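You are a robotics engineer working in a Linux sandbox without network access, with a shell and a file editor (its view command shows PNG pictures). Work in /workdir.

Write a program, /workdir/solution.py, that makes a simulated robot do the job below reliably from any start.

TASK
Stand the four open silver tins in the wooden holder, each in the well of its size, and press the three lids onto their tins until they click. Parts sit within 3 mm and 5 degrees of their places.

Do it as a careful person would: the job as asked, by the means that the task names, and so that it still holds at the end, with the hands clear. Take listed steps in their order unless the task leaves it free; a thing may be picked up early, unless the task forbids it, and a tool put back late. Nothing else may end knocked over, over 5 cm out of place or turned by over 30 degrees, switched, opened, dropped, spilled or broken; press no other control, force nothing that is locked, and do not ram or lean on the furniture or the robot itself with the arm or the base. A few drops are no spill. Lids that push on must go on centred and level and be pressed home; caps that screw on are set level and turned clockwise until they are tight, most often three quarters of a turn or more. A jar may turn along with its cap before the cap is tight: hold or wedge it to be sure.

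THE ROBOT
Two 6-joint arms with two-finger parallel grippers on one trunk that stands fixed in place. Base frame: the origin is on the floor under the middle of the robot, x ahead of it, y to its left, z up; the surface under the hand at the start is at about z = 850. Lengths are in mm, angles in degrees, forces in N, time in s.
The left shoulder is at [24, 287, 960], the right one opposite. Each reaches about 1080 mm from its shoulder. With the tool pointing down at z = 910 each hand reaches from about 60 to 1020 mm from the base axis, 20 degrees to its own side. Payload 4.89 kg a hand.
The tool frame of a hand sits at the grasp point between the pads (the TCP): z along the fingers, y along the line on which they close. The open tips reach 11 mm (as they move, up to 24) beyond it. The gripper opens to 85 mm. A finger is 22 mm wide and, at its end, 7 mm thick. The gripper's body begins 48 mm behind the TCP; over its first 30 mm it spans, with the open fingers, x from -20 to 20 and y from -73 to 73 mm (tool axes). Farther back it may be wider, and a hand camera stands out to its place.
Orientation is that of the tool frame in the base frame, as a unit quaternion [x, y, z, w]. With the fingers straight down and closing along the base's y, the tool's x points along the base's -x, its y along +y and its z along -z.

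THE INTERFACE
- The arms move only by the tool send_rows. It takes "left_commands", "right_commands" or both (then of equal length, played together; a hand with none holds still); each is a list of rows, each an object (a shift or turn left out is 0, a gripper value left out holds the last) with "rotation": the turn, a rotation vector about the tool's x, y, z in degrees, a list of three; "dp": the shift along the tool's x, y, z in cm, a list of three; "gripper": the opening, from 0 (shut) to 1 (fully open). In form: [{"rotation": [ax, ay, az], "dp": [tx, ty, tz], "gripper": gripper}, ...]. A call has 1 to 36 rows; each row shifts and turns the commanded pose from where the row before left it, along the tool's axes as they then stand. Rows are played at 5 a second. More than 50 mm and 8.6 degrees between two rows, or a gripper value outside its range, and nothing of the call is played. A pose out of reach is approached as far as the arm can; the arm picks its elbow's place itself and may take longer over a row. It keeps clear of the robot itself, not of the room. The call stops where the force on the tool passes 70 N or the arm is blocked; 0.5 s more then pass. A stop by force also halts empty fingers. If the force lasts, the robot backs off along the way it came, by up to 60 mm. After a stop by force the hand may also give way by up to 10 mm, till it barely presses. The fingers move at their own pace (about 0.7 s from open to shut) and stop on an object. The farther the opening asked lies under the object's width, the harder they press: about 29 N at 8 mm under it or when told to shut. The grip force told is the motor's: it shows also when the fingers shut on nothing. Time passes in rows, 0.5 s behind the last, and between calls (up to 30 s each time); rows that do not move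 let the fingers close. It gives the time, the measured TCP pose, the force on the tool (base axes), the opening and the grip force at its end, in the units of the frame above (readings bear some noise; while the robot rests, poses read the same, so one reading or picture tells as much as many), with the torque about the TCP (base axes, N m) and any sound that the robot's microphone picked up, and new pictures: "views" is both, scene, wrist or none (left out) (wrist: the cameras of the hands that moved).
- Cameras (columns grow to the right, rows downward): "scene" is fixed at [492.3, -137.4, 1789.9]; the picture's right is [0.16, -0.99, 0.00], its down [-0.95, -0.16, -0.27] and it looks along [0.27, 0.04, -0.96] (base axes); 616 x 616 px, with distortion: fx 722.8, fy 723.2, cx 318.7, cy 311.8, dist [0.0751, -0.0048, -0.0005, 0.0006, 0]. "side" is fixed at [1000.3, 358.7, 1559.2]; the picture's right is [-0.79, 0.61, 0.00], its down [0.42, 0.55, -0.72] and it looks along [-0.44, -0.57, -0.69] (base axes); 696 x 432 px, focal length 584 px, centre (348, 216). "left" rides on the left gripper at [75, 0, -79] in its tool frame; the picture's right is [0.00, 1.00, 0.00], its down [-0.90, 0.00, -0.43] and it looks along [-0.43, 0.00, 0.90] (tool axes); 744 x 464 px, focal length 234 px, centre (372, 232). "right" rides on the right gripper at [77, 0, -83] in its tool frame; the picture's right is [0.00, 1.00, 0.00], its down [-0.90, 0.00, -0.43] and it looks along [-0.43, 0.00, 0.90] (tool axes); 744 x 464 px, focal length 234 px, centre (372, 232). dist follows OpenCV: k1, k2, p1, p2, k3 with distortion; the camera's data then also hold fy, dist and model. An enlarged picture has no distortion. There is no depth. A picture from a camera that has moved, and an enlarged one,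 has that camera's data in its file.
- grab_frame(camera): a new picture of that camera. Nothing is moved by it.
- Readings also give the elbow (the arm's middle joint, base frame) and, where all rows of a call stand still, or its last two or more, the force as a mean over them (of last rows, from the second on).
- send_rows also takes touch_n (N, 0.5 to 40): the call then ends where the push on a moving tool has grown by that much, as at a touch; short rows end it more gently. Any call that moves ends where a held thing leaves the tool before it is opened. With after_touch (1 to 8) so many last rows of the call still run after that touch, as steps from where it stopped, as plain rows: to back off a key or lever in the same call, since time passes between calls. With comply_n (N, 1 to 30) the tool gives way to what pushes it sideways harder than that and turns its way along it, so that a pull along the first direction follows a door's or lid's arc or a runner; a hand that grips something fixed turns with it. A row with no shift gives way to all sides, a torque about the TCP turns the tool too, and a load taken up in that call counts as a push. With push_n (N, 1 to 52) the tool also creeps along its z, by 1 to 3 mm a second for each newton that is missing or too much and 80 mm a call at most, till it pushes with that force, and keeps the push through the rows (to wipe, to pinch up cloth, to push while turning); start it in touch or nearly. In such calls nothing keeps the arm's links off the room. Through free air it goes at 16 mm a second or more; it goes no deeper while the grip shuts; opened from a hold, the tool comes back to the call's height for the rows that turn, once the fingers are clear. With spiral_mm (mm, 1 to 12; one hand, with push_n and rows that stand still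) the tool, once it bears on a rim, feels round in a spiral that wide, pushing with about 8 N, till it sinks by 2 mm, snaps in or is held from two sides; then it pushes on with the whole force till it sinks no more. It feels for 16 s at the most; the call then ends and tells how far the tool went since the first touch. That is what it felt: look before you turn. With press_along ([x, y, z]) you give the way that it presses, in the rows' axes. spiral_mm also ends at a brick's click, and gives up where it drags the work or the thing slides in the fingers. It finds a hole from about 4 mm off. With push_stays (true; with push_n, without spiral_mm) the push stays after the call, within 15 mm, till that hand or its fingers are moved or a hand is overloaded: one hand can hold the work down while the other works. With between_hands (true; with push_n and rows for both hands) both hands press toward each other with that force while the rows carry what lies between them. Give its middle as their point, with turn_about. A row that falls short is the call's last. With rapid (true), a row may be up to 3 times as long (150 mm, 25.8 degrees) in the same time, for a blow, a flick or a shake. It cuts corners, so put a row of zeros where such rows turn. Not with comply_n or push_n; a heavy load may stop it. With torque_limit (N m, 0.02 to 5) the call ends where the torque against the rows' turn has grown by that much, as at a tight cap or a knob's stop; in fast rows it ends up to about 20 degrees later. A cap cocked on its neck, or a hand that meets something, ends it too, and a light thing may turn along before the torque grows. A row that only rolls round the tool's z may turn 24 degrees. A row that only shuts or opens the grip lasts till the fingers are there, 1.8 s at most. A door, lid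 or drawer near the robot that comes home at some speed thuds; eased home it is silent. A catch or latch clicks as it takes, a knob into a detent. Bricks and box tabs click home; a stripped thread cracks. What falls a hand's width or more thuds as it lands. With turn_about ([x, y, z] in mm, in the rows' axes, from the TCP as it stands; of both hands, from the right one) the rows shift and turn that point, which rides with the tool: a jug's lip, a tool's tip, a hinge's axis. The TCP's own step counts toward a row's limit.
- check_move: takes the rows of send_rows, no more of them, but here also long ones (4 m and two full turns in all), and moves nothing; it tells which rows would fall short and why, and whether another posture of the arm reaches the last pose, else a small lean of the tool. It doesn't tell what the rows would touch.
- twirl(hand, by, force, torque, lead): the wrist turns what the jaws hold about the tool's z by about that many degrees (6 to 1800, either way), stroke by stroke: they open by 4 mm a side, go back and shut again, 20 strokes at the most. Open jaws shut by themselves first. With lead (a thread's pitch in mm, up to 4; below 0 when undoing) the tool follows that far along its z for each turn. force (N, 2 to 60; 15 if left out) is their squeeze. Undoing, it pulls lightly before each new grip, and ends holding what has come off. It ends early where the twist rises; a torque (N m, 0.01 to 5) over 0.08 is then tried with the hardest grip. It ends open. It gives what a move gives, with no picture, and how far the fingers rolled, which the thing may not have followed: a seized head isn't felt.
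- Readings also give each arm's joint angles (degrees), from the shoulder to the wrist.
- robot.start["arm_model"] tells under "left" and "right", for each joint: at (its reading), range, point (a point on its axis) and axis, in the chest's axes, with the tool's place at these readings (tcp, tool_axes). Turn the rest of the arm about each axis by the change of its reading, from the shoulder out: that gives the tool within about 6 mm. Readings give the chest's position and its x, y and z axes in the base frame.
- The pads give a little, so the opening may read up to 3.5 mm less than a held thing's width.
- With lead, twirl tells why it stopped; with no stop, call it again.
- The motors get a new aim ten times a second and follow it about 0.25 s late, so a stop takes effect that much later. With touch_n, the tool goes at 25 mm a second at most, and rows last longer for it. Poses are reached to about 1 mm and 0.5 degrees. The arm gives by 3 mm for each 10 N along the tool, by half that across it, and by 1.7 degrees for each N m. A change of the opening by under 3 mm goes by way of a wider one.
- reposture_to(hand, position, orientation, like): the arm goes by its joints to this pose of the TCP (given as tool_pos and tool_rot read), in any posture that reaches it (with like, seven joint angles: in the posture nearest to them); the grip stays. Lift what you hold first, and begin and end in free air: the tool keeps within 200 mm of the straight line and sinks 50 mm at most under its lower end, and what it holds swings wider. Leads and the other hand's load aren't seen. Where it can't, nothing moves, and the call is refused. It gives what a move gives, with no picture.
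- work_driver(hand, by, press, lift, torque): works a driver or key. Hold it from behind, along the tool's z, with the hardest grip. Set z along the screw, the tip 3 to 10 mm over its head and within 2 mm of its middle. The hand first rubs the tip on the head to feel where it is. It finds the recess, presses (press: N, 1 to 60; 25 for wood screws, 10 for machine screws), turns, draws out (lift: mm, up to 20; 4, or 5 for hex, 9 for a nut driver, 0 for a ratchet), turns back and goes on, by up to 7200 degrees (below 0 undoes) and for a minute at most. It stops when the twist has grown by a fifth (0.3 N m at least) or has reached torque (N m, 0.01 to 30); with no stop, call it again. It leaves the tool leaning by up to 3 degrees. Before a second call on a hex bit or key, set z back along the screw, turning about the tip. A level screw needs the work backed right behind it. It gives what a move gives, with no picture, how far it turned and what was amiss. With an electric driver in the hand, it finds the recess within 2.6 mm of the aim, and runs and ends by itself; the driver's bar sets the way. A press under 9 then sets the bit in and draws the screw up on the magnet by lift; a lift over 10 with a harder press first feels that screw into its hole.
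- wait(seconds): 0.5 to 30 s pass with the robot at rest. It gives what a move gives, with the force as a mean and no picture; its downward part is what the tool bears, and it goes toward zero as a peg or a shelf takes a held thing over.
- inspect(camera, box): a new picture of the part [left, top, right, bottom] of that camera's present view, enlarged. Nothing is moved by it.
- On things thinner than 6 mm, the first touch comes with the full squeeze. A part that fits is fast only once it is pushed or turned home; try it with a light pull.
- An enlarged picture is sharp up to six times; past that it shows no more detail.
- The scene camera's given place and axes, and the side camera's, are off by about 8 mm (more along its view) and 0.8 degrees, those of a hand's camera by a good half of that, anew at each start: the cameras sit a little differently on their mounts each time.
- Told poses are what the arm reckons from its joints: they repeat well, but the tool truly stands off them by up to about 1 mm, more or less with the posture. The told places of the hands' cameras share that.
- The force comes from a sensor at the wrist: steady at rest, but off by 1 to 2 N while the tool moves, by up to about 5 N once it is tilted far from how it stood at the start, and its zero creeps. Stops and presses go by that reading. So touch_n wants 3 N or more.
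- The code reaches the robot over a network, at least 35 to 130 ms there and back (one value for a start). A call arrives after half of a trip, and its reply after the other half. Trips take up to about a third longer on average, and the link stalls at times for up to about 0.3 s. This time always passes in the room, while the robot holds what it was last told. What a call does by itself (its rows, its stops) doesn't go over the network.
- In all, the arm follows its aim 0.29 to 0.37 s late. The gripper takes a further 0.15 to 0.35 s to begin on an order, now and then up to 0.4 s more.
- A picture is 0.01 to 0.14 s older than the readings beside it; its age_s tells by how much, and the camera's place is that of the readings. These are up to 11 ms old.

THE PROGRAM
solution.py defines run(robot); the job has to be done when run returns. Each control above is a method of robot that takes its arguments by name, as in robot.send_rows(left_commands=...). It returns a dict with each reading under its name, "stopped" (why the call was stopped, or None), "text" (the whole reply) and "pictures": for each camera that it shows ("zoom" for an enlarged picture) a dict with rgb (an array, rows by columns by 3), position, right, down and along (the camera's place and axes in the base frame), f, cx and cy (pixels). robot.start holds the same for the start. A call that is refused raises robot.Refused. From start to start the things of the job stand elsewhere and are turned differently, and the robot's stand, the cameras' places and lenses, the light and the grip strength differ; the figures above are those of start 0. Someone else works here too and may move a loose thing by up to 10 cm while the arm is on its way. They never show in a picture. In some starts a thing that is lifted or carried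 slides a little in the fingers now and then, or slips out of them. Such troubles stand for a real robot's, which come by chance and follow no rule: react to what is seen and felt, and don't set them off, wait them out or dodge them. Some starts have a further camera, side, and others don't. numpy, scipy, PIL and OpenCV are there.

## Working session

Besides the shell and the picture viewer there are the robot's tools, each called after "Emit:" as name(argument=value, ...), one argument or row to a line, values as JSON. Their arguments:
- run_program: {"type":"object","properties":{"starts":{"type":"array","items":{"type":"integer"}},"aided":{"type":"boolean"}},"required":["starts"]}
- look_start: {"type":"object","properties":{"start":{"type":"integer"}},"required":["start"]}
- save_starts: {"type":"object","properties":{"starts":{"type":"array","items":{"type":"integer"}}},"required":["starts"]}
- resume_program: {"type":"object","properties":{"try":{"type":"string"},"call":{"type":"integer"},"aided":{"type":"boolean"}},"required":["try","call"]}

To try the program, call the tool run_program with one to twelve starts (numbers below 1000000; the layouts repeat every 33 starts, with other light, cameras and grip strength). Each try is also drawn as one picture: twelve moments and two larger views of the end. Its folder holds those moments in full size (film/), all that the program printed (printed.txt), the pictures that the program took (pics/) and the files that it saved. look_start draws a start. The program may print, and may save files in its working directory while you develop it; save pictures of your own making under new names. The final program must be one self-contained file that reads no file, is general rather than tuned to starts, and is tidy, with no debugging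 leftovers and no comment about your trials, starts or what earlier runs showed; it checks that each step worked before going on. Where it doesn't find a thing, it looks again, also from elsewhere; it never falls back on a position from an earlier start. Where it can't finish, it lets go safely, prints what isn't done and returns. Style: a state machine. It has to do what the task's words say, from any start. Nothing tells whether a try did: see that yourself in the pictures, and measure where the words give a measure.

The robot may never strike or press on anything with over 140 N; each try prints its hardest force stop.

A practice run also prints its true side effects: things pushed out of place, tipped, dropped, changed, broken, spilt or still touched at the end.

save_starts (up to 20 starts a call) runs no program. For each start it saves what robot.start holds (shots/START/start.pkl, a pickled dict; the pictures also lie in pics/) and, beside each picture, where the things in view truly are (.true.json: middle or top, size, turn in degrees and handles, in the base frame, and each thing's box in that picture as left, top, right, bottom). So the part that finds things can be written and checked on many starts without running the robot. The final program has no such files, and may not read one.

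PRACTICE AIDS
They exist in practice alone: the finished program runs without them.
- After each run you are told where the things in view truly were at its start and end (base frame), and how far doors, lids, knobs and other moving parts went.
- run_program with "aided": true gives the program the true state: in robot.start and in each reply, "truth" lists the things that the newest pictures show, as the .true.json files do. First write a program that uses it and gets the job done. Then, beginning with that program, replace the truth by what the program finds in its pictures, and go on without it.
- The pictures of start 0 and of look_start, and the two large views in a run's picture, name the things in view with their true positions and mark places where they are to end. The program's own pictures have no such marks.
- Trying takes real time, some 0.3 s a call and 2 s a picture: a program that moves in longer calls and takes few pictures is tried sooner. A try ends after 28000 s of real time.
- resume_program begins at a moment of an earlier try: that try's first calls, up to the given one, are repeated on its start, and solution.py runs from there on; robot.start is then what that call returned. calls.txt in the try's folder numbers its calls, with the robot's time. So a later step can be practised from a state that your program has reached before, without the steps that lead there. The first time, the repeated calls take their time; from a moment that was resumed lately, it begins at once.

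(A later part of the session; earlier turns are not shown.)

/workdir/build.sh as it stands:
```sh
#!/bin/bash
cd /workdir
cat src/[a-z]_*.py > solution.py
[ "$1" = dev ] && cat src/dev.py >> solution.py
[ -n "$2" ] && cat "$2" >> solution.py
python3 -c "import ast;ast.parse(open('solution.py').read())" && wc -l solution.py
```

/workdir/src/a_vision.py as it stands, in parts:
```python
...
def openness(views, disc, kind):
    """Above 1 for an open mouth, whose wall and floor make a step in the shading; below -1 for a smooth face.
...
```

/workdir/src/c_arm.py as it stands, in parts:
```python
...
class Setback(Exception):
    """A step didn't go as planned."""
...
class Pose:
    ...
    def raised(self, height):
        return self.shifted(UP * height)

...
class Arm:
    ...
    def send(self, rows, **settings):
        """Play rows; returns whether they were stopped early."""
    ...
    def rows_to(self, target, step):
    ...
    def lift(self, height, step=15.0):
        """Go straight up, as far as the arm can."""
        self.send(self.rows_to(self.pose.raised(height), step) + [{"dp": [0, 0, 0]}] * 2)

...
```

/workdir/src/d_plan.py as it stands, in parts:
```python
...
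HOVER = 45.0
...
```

```bash
cd /workdir
cat > exp/drop_all.py <<'E'

_dropped=set(); _rng=[]
def _dropper(name):
    f=getattr(Job,name)
    def g(self):
        if self.kind in _dropped: return f(self)
        if not _rng: _rng.append(np.random.default_rng(int(abs(self.arms[0].camera_at[0])*1e4)))
        _dropped.add(self.kind); arm=self.arm; target=self.plan.release.raised(HOVER+_rng[0].uniform(0,15))
        arm.lift(target.position[2]-arm.position[2],step=20)
        rows=arm.rows_to(target,30)+[{'dp':[0,0,0]} for _ in range(2)]
        k=int(_rng[0].uniform(0.25,1)*(len(rows)-2)); rows[k]['gripper']=min(1,(arm.width+8)/85); arm.held=None
        arm.send(rows[:k+3]); print('   DROP',self.kind,arm.position)
        raise Setback('test drop')
    setattr(Job,name,g)
_dropper('seat'); _dropper('cap')
E
./build.sh dev exp/drop_all.py
```

```text
1580 solution.py
```

Emit:
run_program(
  starts=[2,3,4,5,6,8,10,14],
)

```text
start 2: the program ran to its end; ended at 1568 s after 884 calls; force stops 0; side effects: none; picture: runs/021_start2/film.png
truly, at the start (base frame, mm): tiny silver tin middle [661.0, -203.0, 873.0], turned 136.0 degrees; small silver tin middle [818.0, -132.0, 873.0], turned -140.0 degrees; silver disc tin middle [735.0, -117.0, 871.0], turned -14.0 degrees; large silver tin middle [787.0, -200.0, 874.0], turned 0.0 degrees; tiny silver lid middle [641.0, 23.0, 855.0], turned -165.0 degrees; small silver lid middle [651.0, 80.0, 855.0], turned -85.0 degrees; large silver lid middle [655.0, 148.0, 855.0], turned -98.0 degrees; glass bowl middle [680.0, -327.0, 890.0], turned -89.0 degrees; small binder clip jaw middle [679.0, -332.0, 874.0], turned to -0.0 degrees (shut 0.0, open 38.0); small binder clip lever middle [684.0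, -337.0, 879.0], turned to -0.0 degrees (shut 0.0, open 160.0); small binder clip middle [679.0, -332.0, 872.0], turned -108.0 degrees; small binder clip lever middle [684.0, -337.0, 876.0], turned to -0.0 degrees (shut 0.0, open 160.0); small binder clip jaw middle [700.0, -341.0, 879.0], turned to -0.0 degrees (shut 0.0, open 38.0); pick-up magnet middle [640.0, 220.0, 872.0], turned -90.0 degrees; small binder clip middle [700.0, -341.0, 877.0], turned 78.0 degrees; kitchen scale tare button middle [664.0, 295.0, 869.0], slid to -0.0 (shut 0.0, open 2.0)
truly, at the end (base frame, mm): tiny silver tin middle [741.0, 127.0, 874.0], turned 167.0 degrees; small silver tin middle [741.0, 55.0, 874.0], turned -115.0 degrees; silver disc tin middle [800.0, 46.0, 897.0], turned -36.0 degrees; large silver tin middle [813.0, 57.0, 876.0], turned 29.0 degrees; tiny silver lid middle [741.0, 127.0, 881.0], turned 98.0 degrees; small silver lid middle [741.0, 55.0, 881.0], turned 118.0 degrees; large silver lid middle [627.0, 264.0, 865.0], turned 115.0 degrees; glass bowl middle [680.0, -327.0, 890.0], turned -89.0 degrees; small binder clip lever middle [684.0, -337.0, 879.0], turned to -0.0 degrees (shut 0.0, open 160.0); small binder clip jaw middle [679.0, -332.0, 874.0], turned to -0.0 degrees (shut 0.0, open 38.0); cell tester test button middle [690.0, 494.0, 876.0], slid to -0.0 (shut 0.0, open 5.0); small binder clip lever middle [684.0, -337.0, 876.0], turned to -0.0 degrees (shut 0.0, open 160.0); small binder clip middle [679.0, -332.0, 872.0], turned -108.0 degrees; cell tester middle [669.0, 525.0, 862.0], turned -90.0 degrees; kitchen scale tare button middle [664.0, 295.0, 869.0], slid to -0.0 (shut 0.0, open 2.0); small binder clip jaw middle [700.0, -341.0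, 879.0], turned to -0.0 degrees (shut 0.0, open 38.0)
truly, parts that move: small binder clip jaw turns from 0 (shut) to 38 (open) degrees: -0 at the start, -0 to -0 on the way, -0 at the end; small binder clip lever turns from 0 (shut) to 160 (open) degrees: -0 at the start, -0 to -0 on the way, -0 at the end; small binder clip lever turns from 0 (shut) to 160 (open) degrees: -0 at the start, -0 to -0 on the way, -0 at the end; small binder clip jaw turns from 0 (shut) to 38 (open) degrees: -0 at the start, -0 to -0 on the way, -0 at the end; kitchen scale tare button slides from 0 (shut) to 2 (open) mm: -0 at the start, -0 to -0 on the way, -0 at the end; small binder clip jaw turns from 0 (shut) to 38 (open) degrees: -0 at the start, -0 to -0 on the way, -0 at the end; cell tester test button slides from 0 (shut) to 5 (open) mm: -0 at the start, -0 to -0 on the way, -0 at the end; bend of the ribbon cable turns from -80 (shut) to 80 (open) degrees: 0 at the start, 0 to 0 on the way, 0 at the end
t of the fingers
cap (tiny lid): test drop
verify (tiny lid): it isn't at its place
cap (large lid): the large tin isn't where it was expected
cap (large lid): the large tin isn't where it was expected
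cap (large lid): the large tin isn't where it was expected
cap (large lid): it slipped out of the fingers
cap (large lid): the large tin isn't where it was expected
cap (large lid): the large tin isn't where it was expected
cap (large lid): it slipped out of the fingers
pick (large tin): the large tin isn't where it was expected
pick (large tin): the large tin isn't where it was expected
pick (large tin): the large tin isn't where it was expected
Not in place: large tin, medium tin, large lid. t 1568.2

start 3: the program ran to its end; ended at 1220 s after 722 calls; force stops 0; side effects: none; picture: runs/021_start3/film.png
truly, at the start (base frame, mm): tiny silver tin middle [666.0, -46.0, 873.0], turned -152.0 degrees; small silver tin middle [801.0, -57.0, 873.0], turned -94.0 degrees; silver disc tin middle [731.0, -35.0, 871.0], turned -109.0 degrees; large silver tin middle [771.0, -165.0, 874.0], turned 119.0 degrees; tiny silver lid middle [640.0, 45.0, 855.0], turned -90.0 degrees; small silver lid middle [627.0, 101.0, 855.0], turned -46.0 degrees; large silver lid middle [632.0, 204.0, 855.0], turned -97.0 degrees; kitchen scale tare button middle [664.0, 345.0, 869.0], slid to -0.0 (shut 0.0, open 2.0); pick-up magnet middle [640.0, 270.0, 872.0], turned -90.0 degrees; kitchen scale middle [750.0, 400.0, 859.0], turned -90.0 degrees; glass bowl middle [666.0, -267.0, 890.0], turned -94.0 degrees; cell tester test button middle [690.0, 544.0, 876.0], slid to -0.0 (shut 0.0, open 5.0); small binder clip lever middle [669.0, -277.0, 879.0], turned to -0.0 degrees (shut 0.0, open 160.0); small binder clip jaw middle [665.0, -272.0, 874.0], turned to -0.0 degrees (shut 0.0, open 38.0); small binder clip lever middle [669.0, -277.0, 876.0],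 turned to -0.0 degrees (shut 0.0, open 160.0); small binder clip middle [665.0, -272.0, 872.0], turned -113.0 degrees
truly, at the end (base frame, mm): tiny silver tin middle [740.0, 181.0, 874.0], turned -135.0 degrees; small silver tin middle [530.0, -11.0, 861.0], turned -110.0 degrees; silver disc tin middle [810.0, 182.0, 873.0], turned -41.0 degrees; large silver tin middle [812.0, 109.0, 876.0], turned -164.0 degrees; tiny silver lid middle [740.0, 181.0, 881.0], turned -46.0 degrees; small silver lid middle [520.0, -1.0, 868.0], turned 31.0 degrees; large silver lid middle [812.0, 109.0, 884.0], turned -58.0 degrees; kitchen scale tare button middle [664.0, 345.0, 869.0], slid to -0.0 (shut 0.0, open 2.0); pick-up magnet middle [640.0, 270.0, 872.0], turned -90.0 degrees; cell tester spring contact middle [636.0, 605.0, 869.0], slid to -0.0 (shut 0.0, open 1.0); glass bowl middle [666.0, -267.0, 890.0], turned -94.0 degrees; small binder clip lever middle [669.0, -277.0, 879.0], turned to -0.0 degrees (shut 0.0, open 160.0); cell tester test button middle [690.0, 544.0, 876.0], slid to -0.0 (shut 0.0, open 5.0); small binder clip lever middle [669.0, -277.0, 876.0], turned to -0.0 degrees (shut 0.0, open 160.0); small binder clip jaw middle [665.0, -272.0, 874.0], turned to -0.0 degrees (shut 0.0, open 38.0); small binder clip middle [665.0, -272.0, 872.0], turned -113.0 degrees
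truly, parts that move: kitchen scale tare button slides from 0 (shut) to 2 (open) mm: -0 at the start, -0 to -0 on the way, -0 at the end; cell tester test button slides from 0 (shut) to 5 (open) mm: -0 at the start, -0 to -0 on the way, -0 at the end; small binder clip lever turns from 0 (shut) to 160 (open) degrees: -0 at the start, -0 to -0 on the way, -0 at the end; small binder clip jaw turns from 0 (shut) to 38 (open) degrees: -0 at the start, -0 to -0 on the way, -0 at the end; small binder clip lever turns from 0 (shut) to 160 (open) degrees: -0 at the start, -0 to -0 on the way, -0 at the end; small binder clip jaw turns from 0 (shut) to 38 (open) degrees: -0 at the start, -0 to -0 on the way, -0 at the end; small binder clip jaw turns from 0 (shut) to 38 (open) degrees: -0 at the start, -0 to -0 on the way, -0 at the end; cell tester spring contact slides from 0 (shut) to 1 (open) mm: -0 at the start, -0 to -0 on the way, -0 at the end
mall lid): the fingers hold something 32 mm wide
pick (small lid): the fingers hold something 32 mm wide
pick (small lid): the fingers hold something 33 mm wide
pick (small lid): the fingers hold something 33 mm wide
pick (small lid): the fingers hold something 33 mm wide
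pick (small tin): the fingers hold something 36 mm wide
pick (small tin): the fingers hold something 36 mm wide
pick (small tin): the fingers hold something 36 mm wide
pick (small tin): the fingers hold something 36 mm wide
pick (small tin): the fingers hold something 36 mm wide
pick (small tin): the fingers hold something 36 mm wide
pick (small tin): the fingers hold something 36 mm wide
Not in place: small tin, small lid. t 1219.9

start 4: the program ran to its end; ended at 1075 s after 605 calls; force stops 0; side effects: none; picture: runs/021_start4/film.png
truly, at the start (base frame, mm): tiny silver tin middle [754.0, -89.0, 873.0], turned -116.0 degrees; small silver tin middle [928.0, -131.0, 873.0], turned 11.0 degrees; silver disc tin middle [833.0, -123.0, 871.0], turned -93.0 degrees; large silver tin middle [902.0, -229.0, 874.0], turned -35.0 degrees; tiny silver lid middle [717.0, 5.0, 855.0], turned -90.0 degrees; small silver lid middle [761.0, 66.0, 855.0], turned -80.0 degrees; large silver lid middle [738.0, 139.0, 855.0], turned -98.0 degrees; glass bowl middle [783.0, -326.0, 890.0], turned -93.0 degrees; small binder clip jaw middle [782.0, -331.0, 874.0], turned to -0.0 degrees (shut 0.0, open 38.0); small binder clip lever middle [786.0, -336.0, 879.0], turned to -0.0 degrees (shut 0.0, open 160.0); small binder clip middle [781.0, -330.0, 872.0], turned -113.0 degrees; small binder clip lever middle [786.0, -336.0, 876.0], turned to -0.0 degrees (shut 0.0, open 160.0); pick-up magnet middle [740.0, 220.0, 872.0], turned -90.0 degrees; small binder clip jaw middle [802.0, -341.0, 879.0], turned to -0.0 degrees (shut 0.0, open 38.0); small binder clip middle [802.0, -341.0, 877.0], turned 73.0 degrees; kitchen scale tare button middle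 [764.0, 295.0, 869.0], slid to -0.0 (shut 0.0, open 2.0)
truly, at the end (base frame, mm): tiny silver tin middle [840.0, 131.0, 874.0], turned -12.0 degrees; small silver tin middle [840.0, 58.0, 874.0], turned -20.0 degrees; silver disc tin middle [910.0, 131.0, 873.0], turned -84.0 degrees; large silver tin middle [912.0, 59.0, 876.0], turned 43.0 degrees; tiny silver lid middle [840.0, 131.0, 881.0], turned 73.0 degrees; small silver lid middle [840.0, 58.0, 881.0], turned -80.0 degrees; large silver lid middle [880.0, 82.0, 885.0], turned -73.0 degrees; cell tester middle [769.0, 525.0, 862.0], turned -90.0 degrees; glass bowl middle [783.0, -326.0, 890.0], turned -93.0 degrees; kitchen scale tare button middle [764.0, 295.0, 869.0], slid to -0.0 (shut 0.0, open 2.0); cell tester test button middle [790.0, 494.0, 876.0], slid to -0.0 (shut 0.0, open 5.0); small binder clip lever middle [786.0, -336.0, 879.0], turned to -0.0 degrees (shut 0.0, open 160.0); small binder clip jaw middle [782.0, -331.0, 874.0], turned to -0.0 degrees (shut 0.0, open 38.0); small binder clip middle [781.0, -330.0, 872.0], turned -113.0 degrees; small binder clip lever middle [786.0, -336.0, 876.0], turned to -0.0 degrees (shut 0.0, open 160.0); pick-up magnet middle [740.0, 220.0, 872.0], turned -90.0 degrees
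truly, parts that move: small binder clip jaw turns from 0 (shut) to 38 (open) degrees: -0 at the start, -0 to -0 on the way, -0 at the end; small binder clip lever turns from 0 (shut) to 160 (open) degrees: -0 at the start, -0 to -0 on the way, -0 at the end; small binder clip lever turns from 0 (shut) to 160 (open) degrees: -0 at the start, -0 to -0 on the way, -0 at the end; small binder clip jaw turns from 0 (shut) to 38 (open) degrees: -0 at the start, -0 to -0 on the way, -0 at the end; kitchen scale tare button slides from 0 (shut) to 2 (open) mm: -0 at the start, -0 to -0 on the way, -0 at the end; small binder clip jaw turns from 0 (shut) to 38 (open) degrees: -0 at the start, -0 to -0 on the way, -0 at the end; cell tester test button slides from 0 (shut) to 5 (open) mm: -0 at the start, -0 to -0 on the way, -0 at the end; small binder clip lever turns from 0 (shut) to 160 (open) degrees: -0 at the start, -0 to -0 on the way, -0 at the end
pick (large tin): the large tin isn't where it was expected
seat (large tin): test drop
seat (medium tin): test drop
seat (small tin): test drop
seat (tiny tin): test drop
cap (large lid): test drop
pick (large lid): no hand can get at it
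pick (large lid): the fingers hold something 15 mm wide
cap (small lid): test drop
cap (tiny lid): test drop
set_down (tiny lid): it slipped out of the fingers
search (large lid): it can't be found
search (large lid): it can't be found
Not in place: large lid. t 1075.4

start 5: the program ran to its end; ended at 1543 s after 861 calls; force stops 0; side effects: none; picture: runs/021_start5/film.png
truly, at the start (base frame, mm): tiny silver tin middle [756.0, -286.0, 873.0], turned 44.0 degrees; small silver tin middle [930.0, -167.0, 873.0], turned 149.0 degrees; silver disc tin middle [843.0, -192.0, 871.0], turned -147.0 degrees; large silver tin middle [911.0, -324.0, 874.0], turned 75.0 degrees; tiny silver lid middle [740.0, -55.0, 855.0], turned -90.0 degrees; small silver lid middle [753.0, 20.0, 855.0], turned -75.0 degrees; large silver lid middle [733.0, 104.0, 855.0], turned -86.0 degrees; pick-up magnet middle [740.0, 170.0, 872.0], turned -90.0 degrees; glass bowl middle [799.0, -384.0, 890.0], turned -90.0 degrees; kitchen scale tare button middle [764.0, 245.0, 869.0], slid to -0.0 (shut 0.0, open 2.0); small binder clip jaw middle [798.0, -389.0, 874.0], turned to -0.0 degrees (shut 0.0, open 38.0); small binder clip middle [798.0, -388.0, 872.0], turned -109.0 degrees; small binder clip jaw middle [819.0, -397.0, 879.0], turned to -0.0 degrees (shut 0.0, open 38.0); cell tester test button middle [790.0, 444.0, 876.0], slid to -0.0 (shut 0.0, open 5.0); kitchen scale middle [850.0, 300.0, 859.0], turned -90.0 degrees; cell tester spring contact middle [736.0, 505.0, 869.0], slid to -0.0 (shut 0.0, open 1.0)
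truly, at the end (base frame, mm): tiny silver tin middle [842.0, 81.0, 874.0], turned 23.0 degrees; small silver tin middle [841.0, 8.0, 882.0], turned -18.0 degrees; silver disc tin middle [912.0, 82.0, 873.0], turned 2.0 degrees; large silver tin middle [915.0, 9.0, 876.0], turned 162.0 degrees; tiny silver lid middle [842.0, 81.0, 881.0], turned -59.0 degrees; small silver lid middle [842.0, 15.0, 881.0], turned 168.0 degrees; large silver lid middle [915.0, 9.0, 884.0], turned 3.0 degrees; cell tester spring contact middle [736.0, 505.0, 869.0], slid to -0.0 (shut 0.0, open 1.0); cell tester middle [769.0, 475.0, 862.0], turned -90.0 degrees; cell tester test button middle [790.0, 444.0, 876.0], slid to -0.0 (shut 0.0, open 5.0); aa battery middle [737.0, 600.0, 857.0], turned -82.0 degrees; glass bowl middle [799.0, -384.0, 890.0], turned -90.0 degrees; small binder clip jaw middle [798.0, -389.0, 874.0], turned to -0.0 degrees (shut 0.0, open 38.0); small binder clip middle [798.0, -388.0, 872.0], turned -109.0 degrees
truly, parts that move: kitchen scale tare button slides from 0 (shut) to 2 (open) mm: -0 at the start, -0 to -0 on the way, -0 at the end; small binder clip jaw turns from 0 (shut) to 38 (open) degrees: -0 at the start, -0 to -0 on the way, -0 at the end; small binder clip jaw turns from 0 (shut) to 38 (open) degrees: -0 at the start, -0 to -0 on the way, -0 at the end; cell tester test button slides from 0 (shut) to 5 (open) mm: -0 at the start, -0 to -0 on the way, -0 at the end; cell tester spring contact slides from 0 (shut) to 1 (open) mm: -0 at the start, -0 to -0 on the way, -0 at the end; small binder clip jaw turns from 0 (shut) to 38 (open) degrees: -0 at the start, -0 to -0 on the way, -0 at the end; bend of the ribbon cable turns from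 -80 (shut) to 80 (open) degrees: 0 at the start, 0 to 0 on the way, 0 at the end; small binder clip lever turns from 0 (shut) to 160 (open) degrees: -0 at the start, -0 to -0 on the way, -0 at the end
d): test drop
pick (tiny lid): the fingers hold something 0 mm wide
pick (tiny lid): the fingers hold something 22 mm wide
search (small lid): it can't be found
pick (small lid): the fingers hold something 22 mm wide
pick (small tin): the fingers hold something 36 mm wide
pick (small tin): the fingers hold something 36 mm wide
pick (small tin): the fingers hold something 36 mm wide
pick (small tin): the fingers hold something 36 mm wide
pick (small tin): the fingers hold something 36 mm wide
pick (small tin): the fingers hold something 36 mm wide
pick (small tin): the fingers hold something 36 mm wide
pick (small tin): the fingers hold something 36 mm wide
Not in place: small tin, small lid. t 1543.1

start 6: the program ran to its end; ended at 1129 s after 635 calls; force stops 0; side effects: none; picture: runs/021_start6/film.png
truly, at the start (base frame, mm): tiny silver tin middle [759.0, -167.0, 873.0], turned 136.0 degrees; small silver tin middle [920.0, -165.0, 873.0], turned -90.0 degrees; silver disc tin middle [837.0, -178.0, 871.0], turned -90.0 degrees; large silver tin middle [885.0, -265.0, 874.0], turned -90.0 degrees; tiny silver lid middle [740.0, -55.0, 855.0], turned -90.0 degrees; small silver lid middle [730.0, 3.0, 855.0], turned -72.0 degrees; large silver lid middle [757.0, 89.0, 855.0], turned -97.0 degrees; glass bowl middle [799.0, -384.0, 890.0], turned -90.0 degrees; small binder clip jaw middle [798.0, -389.0, 874.0], turned to -0.0 degrees (shut 0.0, open 38.0); small binder clip middle [798.0, -389.0, 872.0], turned -109.0 degrees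; small binder clip jaw middle [819.0, -398.0, 879.0], turned to -0.0 degrees (shut 0.0, open 38.0); pick-up magnet middle [740.0, 170.0, 872.0], turned -90.0 degrees; kitchen scale tare button middle [764.0, 245.0, 869.0], slid to -0.0 (shut 0.0, open 2.0); plywood base board middle [919.0, -245.0, 856.0], turned -85.0 degrees; cell tester test button middle [790.0, 444.0, 876.0], slid to -0.0 (shut 0.0, open 5.0); kitchen scale middle [850.0, 300.0, 859.0], turned -90.0 degrees
truly, at the end (base frame, mm): tiny silver tin middle [840.0, 83.0, 874.0], turned -167.0 degrees; small silver tin middle [842.0, 9.0, 874.0], turned -90.0 degrees; silver disc tin middle [912.0, 81.0, 873.0], turned -80.0 degrees; large silver tin middle [914.0, 11.0, 876.0], turned -70.0 degrees; tiny silver lid middle [840.0, 83.0, 881.0], turned -136.0 degrees; small silver lid middle [842.0, 9.0, 881.0], turned 139.0 degrees; large silver lid middle [914.0, 11.0, 884.0], turned -147.0 degrees; cell tester middle [769.0, 475.0, 862.0], turned -90.0 degrees; cell tester test button middle [790.0, 444.0, 876.0], slid to -0.0 (shut 0.0, open 5.0); aa battery middle [737.0, 600.0, 857.0], turned -82.0 degrees; glass bowl middle [799.0, -384.0, 890.0], turned -90.0 degrees; small binder clip jaw middle [798.0, -389.0, 874.0], turned to -0.0 degrees (shut 0.0, open 38.0)
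truly, parts that move: small binder clip jaw turns from 0 (shut) to 38 (open) degrees: -0 at the start, -0 to -0 on the way, -0 at the end; small binder clip jaw turns from 0 (shut) to 38 (open) degrees: -0 at the start, -0 to -0 on the way, -0 at the end; kitchen scale tare button slides from 0 (shut) to 2 (open) mm: -0 at the start, -0 to -0 on the way, -0 at the end; cell tester test button slides from 0 (shut) to 5 (open) mm: -0 at the start, -0 to -0 on the way, -0 at the end; small binder clip jaw turns from 0 (shut) to 38 (open) degrees: -0 at the start, -0 to -0 on the way, -0 at the end; bend of the ribbon cable turns from -80 (shut) to 80 (open) degrees: 0 at the start, -0.9 to 0 on the way, -0.9 at the end; small binder clip lever turns from 0 (shut) to 160 (open) degrees: -0 at the start, -0 to -0 on the way, -0 at the end; small binder clip lever turns from 0 (shut) to 160 (open) degrees: -0 at the start, -0 to -0 on the way, -0 at the end
seat (large tin): test drop
seat (medium tin): test drop
seat (small tin): test drop
seat (tiny tin): test drop
cap (large lid): test drop
pick (large lid): no hand can get at it
pick (large lid): no hand can get at it
cap (small lid): test drop
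cap (small lid): it doesn't go onto its tin
cap (tiny lid): test drop
pick (large lid): no hand can get at it
pick (large lid): the fingers hold something 26 mm wide
pick (large lid): no hand can get at it
cap (small lid): it doesn't go onto its tin
cap (small lid): it doesn't go onto its tin
cap (small lid): it has turned in the fingers
All four tins stand in their wells, and the lids are on. t 1129.1

start 8: the program ran to its end; ended at 753 s after 423 calls; force stops 0; side effects: none; picture: runs/021_start8/film.png
truly, at the start (base frame, mm): tiny silver tin middle [667.0, -135.0, 873.0], turned -52.0 degrees; small silver tin middle [838.0, -117.0, 873.0], turned -93.0 degrees; silver disc tin middle [763.0, -119.0, 871.0], turned -126.0 degrees; large silver tin middle [812.0, -210.0, 874.0], turned -50.0 degrees; tiny silver lid middle [690.0, 3.0, 855.0], turned 155.0 degrees; small silver lid middle [693.0, 73.0, 855.0], turned -89.0 degrees; large silver lid middle [671.0, 147.0, 855.0], turned 161.0 degrees; pick-up magnet middle [690.0, 220.0, 872.0], turned -90.0 degrees; kitchen scale tare button middle [714.0, 295.0, 869.0], slid to -0.0 (shut 0.0, open 2.0); glass bowl middle [706.0, -329.0, 890.0], turned -93.0 degrees; small binder clip lever middle [709.0, -339.0, 879.0], turned to -0.0 degrees (shut 0.0, open 160.0); small binder clip jaw middle [705.0, -334.0, 874.0], turned to -0.0 degrees (shut 0.0, open 38.0); small binder clip lever middle [709.0, -339.0, 876.0], turned to -0.0 degrees (shut 0.0, open 160.0); small binder clip middle [705.0, -334.0, 872.0], turned -112.0 degrees; small binder clip jaw middle [725.0, -344.0, 879.0], turned to -0.0 degrees (shut 0.0, open 38.0); small binder clip middle [725.0, -344.0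, 877.0], turned 74.0 degrees
truly, at the end (base frame, mm): tiny silver tin middle [791.0, 131.0, 874.0], turned 5.0 degrees; small silver tin middle [790.0, 60.0, 874.0], turned -141.0 degrees; silver disc tin middle [862.0, 132.0, 873.0], turned 51.0 degrees; large silver tin middle [862.0, 59.0, 876.0], turned -69.0 degrees; tiny silver lid middle [791.0, 131.0, 881.0], turned 105.0 degrees; small silver lid middle [790.0, 60.0, 881.0], turned 141.0 degrees; large silver lid middle [862.0, 59.0, 884.0], turned 161.0 degrees; glass bowl middle [706.0, -329.0, 890.0], turned -93.0 degrees; cell tester spring contact middle [686.0, 555.0, 869.0], slid to -0.0 (shut 0.0, open 1.0); small binder clip lever middle [709.0, -339.0, 879.0], turned to -0.0 degrees (shut 0.0, open 160.0); small binder clip jaw middle [705.0, -334.0, 874.0], turned to -0.0 degrees (shut 0.0, open 38.0); small binder clip lever middle [709.0, -339.0, 876.0], turned to -0.0 degrees (shut 0.0, open 160.0); small binder clip middle [705.0, -334.0, 872.0], turned -112.0 degrees; small binder clip jaw middle [725.0, -344.0, 879.0], turned to -0.0 degrees (shut 0.0, open 38.0); small binder clip middle [725.0, -344.0, 877.0], turned 74.0 degrees; cell tester test button middle [740.0, 494.0, 876.0], slid to -0.0 (shut 0.0, open 5.0)
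truly, parts that move: kitchen scale tare button slides from 0 (shut) to 2 (open) mm: -0 at the start, -0 to -0 on the way, -0 at the end; small binder clip lever turns from 0 (shut) to 160 (open) degrees: -0 at the start, -0 to -0 on the way, -0 at the end; small binder clip jaw turns from 0 (shut) to 38 (open) degrees: -0 at the start, -0 to -0 on the way, -0 at the end; small binder clip lever turns from 0 (shut) to 160 (open) degrees: -0 at the start, -0 to -0 on the way, -0 at the end; small binder clip jaw turns from 0 (shut) to 38 (open) degrees: -0 at the start, -0 to -0 on the way, -0 at the end; cell tester spring contact slides from 0 (shut) to 1 (open) mm: -0 at the start, -0 to -0 on the way, -0 at the end; cell tester test button slides from 0 (shut) to 5 (open) mm: -0 at the start, -0 to -0 on the way, -0 at the end; small binder clip lever turns from 0 (shut) to 160 (open) degrees: -0 at the start, -0 to -0 on the way, -0 at the end
seat (large tin): test drop
seat (medium tin): test drop
seat (small tin): test drop
seat (tiny tin): test drop
cap (large lid): test drop
cap (small lid): test drop
cap (tiny lid): test drop
All four tins stand in their wells, and the lids are on. t 753.4

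start 10: the program ran to its end; ended at 1814 s after 962 calls; force stops 0; side effects: none; picture: runs/021_start10/film.png
truly, at the start (base frame, mm): tiny silver tin middle [781.0, -280.0, 873.0], turned -176.0 degrees; small silver tin middle [906.0, -134.0, 873.0], turned -137.0 degrees; silver disc tin middle [818.0, -158.0, 871.0], turned -113.0 degrees; large silver tin middle [917.0, -250.0, 874.0], turned -91.0 degrees; tiny silver lid middle [740.0, -55.0, 855.0], turned -90.0 degrees; small silver lid middle [730.0, 5.0, 855.0], turned -82.0 degrees; large silver lid middle [737.0, 106.0, 855.0], turned -77.0 degrees; glass bowl middle [799.0, -384.0, 890.0], turned -90.0 degrees; small binder clip lever middle [802.0, -394.0, 879.0], turned to -0.0 degrees (shut 0.0, open 160.0); small binder clip jaw middle [798.0, -389.0, 874.0], turned to -0.0 degrees (shut 0.0, open 38.0); small binder clip lever middle [802.0, -394.0, 876.0], turned to -0.0 degrees (shut 0.0, open 160.0); small binder clip middle [798.0, -389.0, 872.0], turned -109.0 degrees; small binder clip jaw middle [819.0, -398.0, 879.0], turned to -0.0 degrees (shut 0.0, open 38.0); small binder clip middle [819.0, -398.0, 877.0], turned 77.0 degrees; pick-up magnet middle [740.0, 170.0, 872.0], turned -90.0 degrees; kitchen scale tare button middle [764.0, 245.0, 869.0], slid to -0.0 (shut 0.0, open 2.0)
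truly, at the end (base frame, mm): tiny silver tin middle [839.0, 71.0, 874.0], turned -132.0 degrees; small silver tin middle [839.0, -3.0, 874.0], turned 160.0 degrees; silver disc tin middle [910.0, 75.0, 873.0], turned -46.0 degrees; large silver tin middle [911.0, 3.0, 876.0], turned -69.0 degrees; tiny silver lid middle [836.0, 78.0, 885.0], turned -141.0 degrees; small silver lid middle [839.0, -3.0, 882.0], turned -69.0 degrees; large silver lid middle [860.0, 39.0, 883.0], turned -35.0 degrees; cell tester middle [769.0, 475.0, 862.0], turned -90.0 degrees; aa battery middle [737.0, 600.0, 857.0], turned -82.0 degrees; glass bowl middle [799.0, -384.0, 890.0], turned -90.0 degrees; small binder clip jaw middle [798.0, -389.0, 874.0], turned to -0.0 degrees (shut 0.0, open 38.0); small binder clip lever middle [802.0, -394.0, 879.0], turned to -0.0 degrees (shut 0.0, open 160.0); small binder clip middle [798.0, -389.0, 872.0], turned -109.0 degrees; small binder clip lever middle [802.0, -394.0, 876.0], turned to -0.0 degrees (shut 0.0, open 160.0)
truly, parts that move: small binder clip lever turns from 0 (shut) to 160 (open) degrees: -0 at the start, -0 to -0 on the way, -0 at the end; small binder clip jaw turns from 0 (shut) to 38 (open) degrees: -0 at the start, -0 to -0 on the way, -0 at the end; small binder clip lever turns from 0 (shut) to 160 (open) degrees: -0 at the start, -0 to -0 on the way, -0 at the end; small binder clip jaw turns from 0 (shut) to 38 (open) degrees: -0 at the start, -0 to -0 on the way, -0 at the end; kitchen scale tare button slides from 0 (shut) to 2 (open) mm: -0 at the start, -0 to -0 on the way, -0 at the end; small binder clip jaw turns from 0 (shut) to 38 (open) degrees: -0 at the start, -0 to -0 on the way, -0 at the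 end; small binder clip lever turns from 0 (shut) to 160 (open) degrees: -0 at the start, -0 to -0 on the way, -0 at the end; small binder clip lever turns from 0 (shut) to 160 (open) degrees: -0 at the start, -0 to -0 on the way, -0 at the end
m tin): test drop
seat (small tin): test drop
seat (tiny tin): test drop
cap (large lid): test drop
search (large lid): it can't be found
cap (small lid): test drop
cap (small lid): it doesn't go onto its tin
cap (tiny lid): test drop
cap (small lid): it doesn't go onto its tin
cap (tiny lid): it doesn't go onto its tin
cap (tiny lid): it doesn't go onto its tin
verify (tiny lid): the tiny lid isn't where it was expected
pick (large lid): the large lid isn't where it was expected
pick (large lid): the large lid isn't where it was expected
search (tiny lid): it can't be found
search (tiny tin): it can't be found
search (tiny tin): it can't be found
Not in place: tiny tin, large lid, tiny lid. t 1813.8

start 14: the program ran to its end; ended at 881 s after 477 calls; force stops 0; side effects: none; picture: runs/021_start14/film.png
truly, at the start (base frame, mm): tiny silver tin middle [703.0, -49.0, 873.0], turned 109.0 degrees; small silver tin middle [849.0, -37.0, 873.0], turned -3.0 degrees; silver disc tin middle [787.0, -73.0, 871.0], turned -95.0 degrees; large silver tin middle [844.0, -227.0, 874.0], turned 119.0 degrees; tiny silver lid middle [666.0, 57.0, 855.0], turned -99.0 degrees; small silver lid middle [751.0, 269.0, 855.0], turned -35.0 degrees; large silver lid middle [688.0, 191.0, 855.0], turned -89.0 degrees; glass bowl middle [732.0, -275.0, 890.0], turned -95.0 degrees; pick-up magnet middle [690.0, 270.0, 872.0], turned -90.0 degrees; small binder clip jaw middle [731.0, -279.0, 874.0], turned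 to -0.0 degrees (shut 0.0, open 38.0); small binder clip lever middle [735.0, -285.0, 879.0], turned to -0.0 degrees (shut 0.0, open 160.0); small binder clip middle [730.0, -279.0, 872.0], turned -114.0 degrees; small binder clip lever middle [735.0, -285.0, 876.0], turned to -0.0 degrees (shut 0.0, open 160.0); kitchen scale tare button middle [714.0, 345.0, 869.0], slid to -0.0 (shut 0.0, open 2.0); small binder clip jaw middle [751.0, -290.0, 879.0], turned to -0.0 degrees (shut 0.0, open 38.0); small binder clip middle [751.0, -290.0, 877.0], turned 72.0 degrees
truly, at the end (base frame, mm): tiny silver tin middle [790.0, 180.0, 874.0], turned 164.0 degrees; small silver tin middle [789.0, 109.0, 874.0], turned 19.0 degrees; silver disc tin middle [861.0, 181.0, 873.0], turned -149.0 degrees; large silver tin middle [862.0, 107.0, 876.0], turned 180.0 degrees; tiny silver lid middle [790.0, 180.0, 881.0], turned -167.0 degrees; small silver lid middle [789.0, 109.0, 881.0], turned 95.0 degrees; large silver lid middle [862.0, 107.0, 885.0], turned -96.0 degrees; kitchen scale tare button middle [714.0, 345.0, 869.0], slid to -0.0 (shut 0.0, open 2.0); pick-up magnet middle [690.0, 270.0, 872.0], turned -90.0 degrees; cell tester test button middle [740.0, 544.0, 876.0], slid to -0.0 (shut 0.0, open 5.0); glass bowl middle [732.0, -275.0, 890.0], turned -95.0 degrees; small binder clip lever middle [735.0, -285.0, 879.0], turned to -0.0 degrees (shut 0.0, open 160.0); cell tester middle [719.0, 575.0, 862.0], turned -90.0 degrees; small binder clip lever middle [735.0, -285.0, 876.0], turned to -0.0 degrees (shut 0.0, open 160.0); small binder clip jaw middle [731.0, -279.0, 874.0], turned to -0.0 degrees (shut 0.0, open 38.0); small binder clip middle [730.0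, -279.0, 872.0], turned -114.0 degrees
truly, parts that move: small binder clip jaw turns from 0 (shut) to 38 (open) degrees: -0 at the start, -0 to -0 on the way, -0 at the end; small binder clip lever turns from 0 (shut) to 160 (open) degrees: -0 at the start, -0 to -0 on the way, -0 at the end; small binder clip lever turns from 0 (shut) to 160 (open) degrees: -0 at the start, -0 to -0 on the way, -0 at the end; kitchen scale tare button slides from 0 (shut) to 2 (open) mm: -0 at the start, -0 to -0 on the way, -0 at the end; small binder clip jaw turns from 0 (shut) to 38 (open) degrees: -0 at the start, -0 to -0 on the way, -0 at the end; small binder clip jaw turns from 0 (shut) to 38 (open) degrees: -0 at the start, -0 to -0 on the way, -0 at the end; cell tester test button slides from 0 (shut) to 5 (open) mm: -0 at the start, -0 to -0 on the way, -0 at the end; bend of the ribbon cable turns from -80 (shut) to 80 (open) degrees: 0 at the start, 0 to 0 on the way, 0 at the end
seat (large tin): test drop
seat (medium tin): test drop
set_down (medium tin): it slipped out of the fingers
seat (medium tin): it slipped out of the fingers
seat (small tin): test drop
seat (tiny tin): test drop
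cap (large lid): test drop
pick (large lid): no hand can get at it
pick (large lid): no hand can get at it
cap (small lid): test drop
cap (small lid): it doesn't go onto its tin
cap (tiny lid): test drop
All four tins stand in their wells, and the lids are on. t 880.6
```

```bash
cd /workdir; cat > exp/ev.sh <<'E'
#!/bin/bash
# events with look numbers: ev.sh RUN
awk '/^   look/{n=$2} /^   DROP/{print n,$0} /^   plan/{print n,$0} /^   study/{print n,$0} /^[a-zA-Z]/{print n,$0} /^== (turn_over|press)/{print n,$0}' runs/$1/dev.txt | sed "s/np.float64//g; s/array//g; s/  */ /g; s/'//g; s/(\[/[/g; s/\])/]/g" | grep -v "test drop" | cut -c1-${2:-170}
E
chmod +x exp/ev.sh; exp/ev.sh 021_start3 | awk '/DROP small tin/{c=1} c' | head -50
```

```text
42 DROP small tin [758.3 54.2 945.7]
46 plan [783.1 -12.2 872.5] tilt 0 brg 0 (right, [783.1, -12.2, 896. ], 20, 0, [737.1, 110.6, 897.5], 30, 0, TO_GOAL, 0.0)
53 plan [664.2 -45.8 872.5] tilt 0 brg 0 (left, [664.2, -45.8, 896.6], -30, 0, [737.9, 180.3, 898.1], -10, 0, TO_GOAL, 0.0)
55 DROP tiny tin [739.3 180.4 958.1]
62 plan [631.5 203.5 855. ] tilt 0 brg 0 (left, [631.5, 203.5, 871.8], -60, 0, [810.9, 109.4, 900.3], -10, 0, TO_GOAL, 6.7)
64 DROP large lid [811.3 109.8 946.9]
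71 study [799.1 116.8 884.2] (large lid, [810.6, 110.2, 874.4], 18, 142, 0.21)
71 plan [810.6 110.2 874.4] tilt 18 brg 142 (left, [806.5, 113.4, 893.7], -38, -8, [524.7, -0.4, 875. ], -30, -26, TO_TABLE, 28.4)
73 plan [510.6 9.6 855. ] tilt 0 brg 0 (left, [510.6, 9.6, 871.8], -30, 0, [810.3, 109. , 900.3], -40, 0, TO_GOAL, 0.4)
78 == press large lid t=424.4 n=256
80 plan [626.3 100.6 855. ] tilt 0 brg 0 (right, [626.3, 100.6, 875.1], 60, 0, [738.3, 109.9, 900.6], 50, 0, TO_GOAL, 5.9)
82 DROP small lid [738. 109.4 954.2]
95 study [725.8 105. 890.3] (small lid, [734.1, 107.1, 876.9], 13, -117, 0.23)
95 plan [734.1 107.1 876.9] tilt 13 brg -117 (right, [731.6, 102. , 897.6], 63, 5, [525.1, -4.5, 876.5], 30, -8, TO_TABLE, 1.0)
100 study [528.5 -4.4 869.9] (small lid, [529.2, -5.7, 865.7], 35, 93, 0.14)
100 plan [529.2 -5.7 865.7] tilt 35 brg 93 (left, [528.5, 8.3, 883. ], -87, 21, [518.5, 10.8, 877.2], -30, -14, TO_TABLE, 1.9)
102 plan [638.9 44.9 855. ] tilt 0 brg 0 (left, [638.9, 44.9, 875.9], -80, 0, [739.3, 180.6, 901.4], -10, 0, TO_GOAL, 7.5)
104 DROP tiny lid [708.3 140.5 946.5]
108 plan [608.7 55.1 855. ] tilt 0 brg 0 (left, [608.7, 55.1, 875.9], -20, 0, [738.9, 180.4, 901.4], -10, 0, TO_GOAL, 5.6)
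113 == press tiny lid t=642.6 n=382
118 study [530.4 -9.5 871. ] (small lid, [530.2, -7.5, 863.3], 150, 126, 0.1)
118 plan [530.2 -7.5 863.3] tilt 150 brg 126 (left, [537.9, -17.9, 881.1], -54, -20, [560. , 91.3, 876.9], -20, 10, TO_TABLE, 31.2)
118 pick (small lid): the fingers hold something 32 mm wide
125 study [530.5 -9.4 871.1] (small lid, [530.2, -6.7, 862. ], 33, -60, 0.08)
125 plan [530.2 -6.7 862. ] tilt 33 brg -60 (left, [537.1, -18.7, 879.4], -60, -20, [560. , 91.3, 877.1], -20, 13, TO_TABLE, 1.6)
125 pick (small lid): the fingers hold something 33 mm wide
132 study [530.3 -8.7 872.9] (small lid, [530.2, -6.9, 863.3], 148, 128, 0.07)
132 plan [530.2 -6.9 863.3] tilt 148 brg 128 (left, [538.1, -17.1, 881. ], -52, -20, [559.4, 91.5, 876.9], -20, 12, TO_TABLE, 31.2)
132 pick (small lid): the fingers hold something 32 mm wide
139 study [530.9 -9.8 869.8] (small lid, [530.4, -7. , 862.6], 147, 126, 0.1)
139 plan [530.4 -7. 862.6] tilt 147 brg 126 (left, [538.5, -18.2, 880. ], -54, -20, [561.8, 91.3, 877.2], -20, 13, TO_TABLE, 31.3)
139 pick (small lid): the fingers hold something 32 mm wide
146 study [531.2 -10.3 868.7] (small lid, [530.2, -7.1, 862.3], 146, 120, 0.12)
146 plan [530.2 -7.1 862.3] tilt 146 brg 120 (left, [537.2, -19. , 879.8], -60, -20, [559.7, 91.4, 877.2], -20, 14, TO_TABLE, 31.4)
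146 pick (small lid): the fingers hold something 33 mm wide
153 study [530.4 -9.1 872.6] (small lid, [530.7, -6.8, 863.2], 149, 132, 0.07)
153 plan [530.7 -6.8 863.2] tilt 149 brg 132 (left, [539.4, -16.4, 881. ], -48, -20, [559.8, 91.3, 876.9], -20, 11, TO_TABLE, 31.1)
153 pick (small lid): the fingers hold something 33 mm wide
160 study [529.9 -9.8 873.8] (small lid, [530.5, -6.9, 862.3], 146, 117, 0.06)
160 plan [530.5 -6.9 862.3] tilt 146 brg 117 (left, [536.8, -19.2, 879.7], -63, -20, [525.6, -0.9, 877.2], -30, 14, TO_TABLE, 31.5)
160 pick (small lid): the fingers hold something 33 mm wide
169 study [531.5 -9.9 869.1] (small tin, [528.9, -5.8, 861. ], 167, 145, 0.12)
169 plan [528.9 -5.8 861. ] tilt 167 brg 145 (left, [530.9, -7.2, 878.3], -35, -8, [554.6, 92.5, 877.9], -20, 5, TO_TABLE, 30.2)
169 pick (small tin): the fingers hold something 36 mm wide
176 study [531. -10.2 869.5] (small tin, [527.8, -6. , 861.8], 164, 135, 0.13)
176 plan [527.8 -6. 861.8] tilt 164 brg 135 (left, [529.6, -7.8, 879.2], -45, -8, [521.9, -0.8, 877.8], -30, 8, TO_TABLE, 30.4)
176 pick (small tin): the fingers hold something 36 mm wide
185 study [531.7 -10. 868.2] (small tin, [527.8, -6.2, 861.7], 163, 141, 0.12)
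185 plan [527.8 -6.2 861.7] tilt 163 brg 141 (left, [529.7, -7.7, 879.1], -39, -8, [521.6, 1.4, 877.8], -30, 9, TO_TABLE, 30.4)
185 pick (small tin): the fingers hold something 36 mm wide
```

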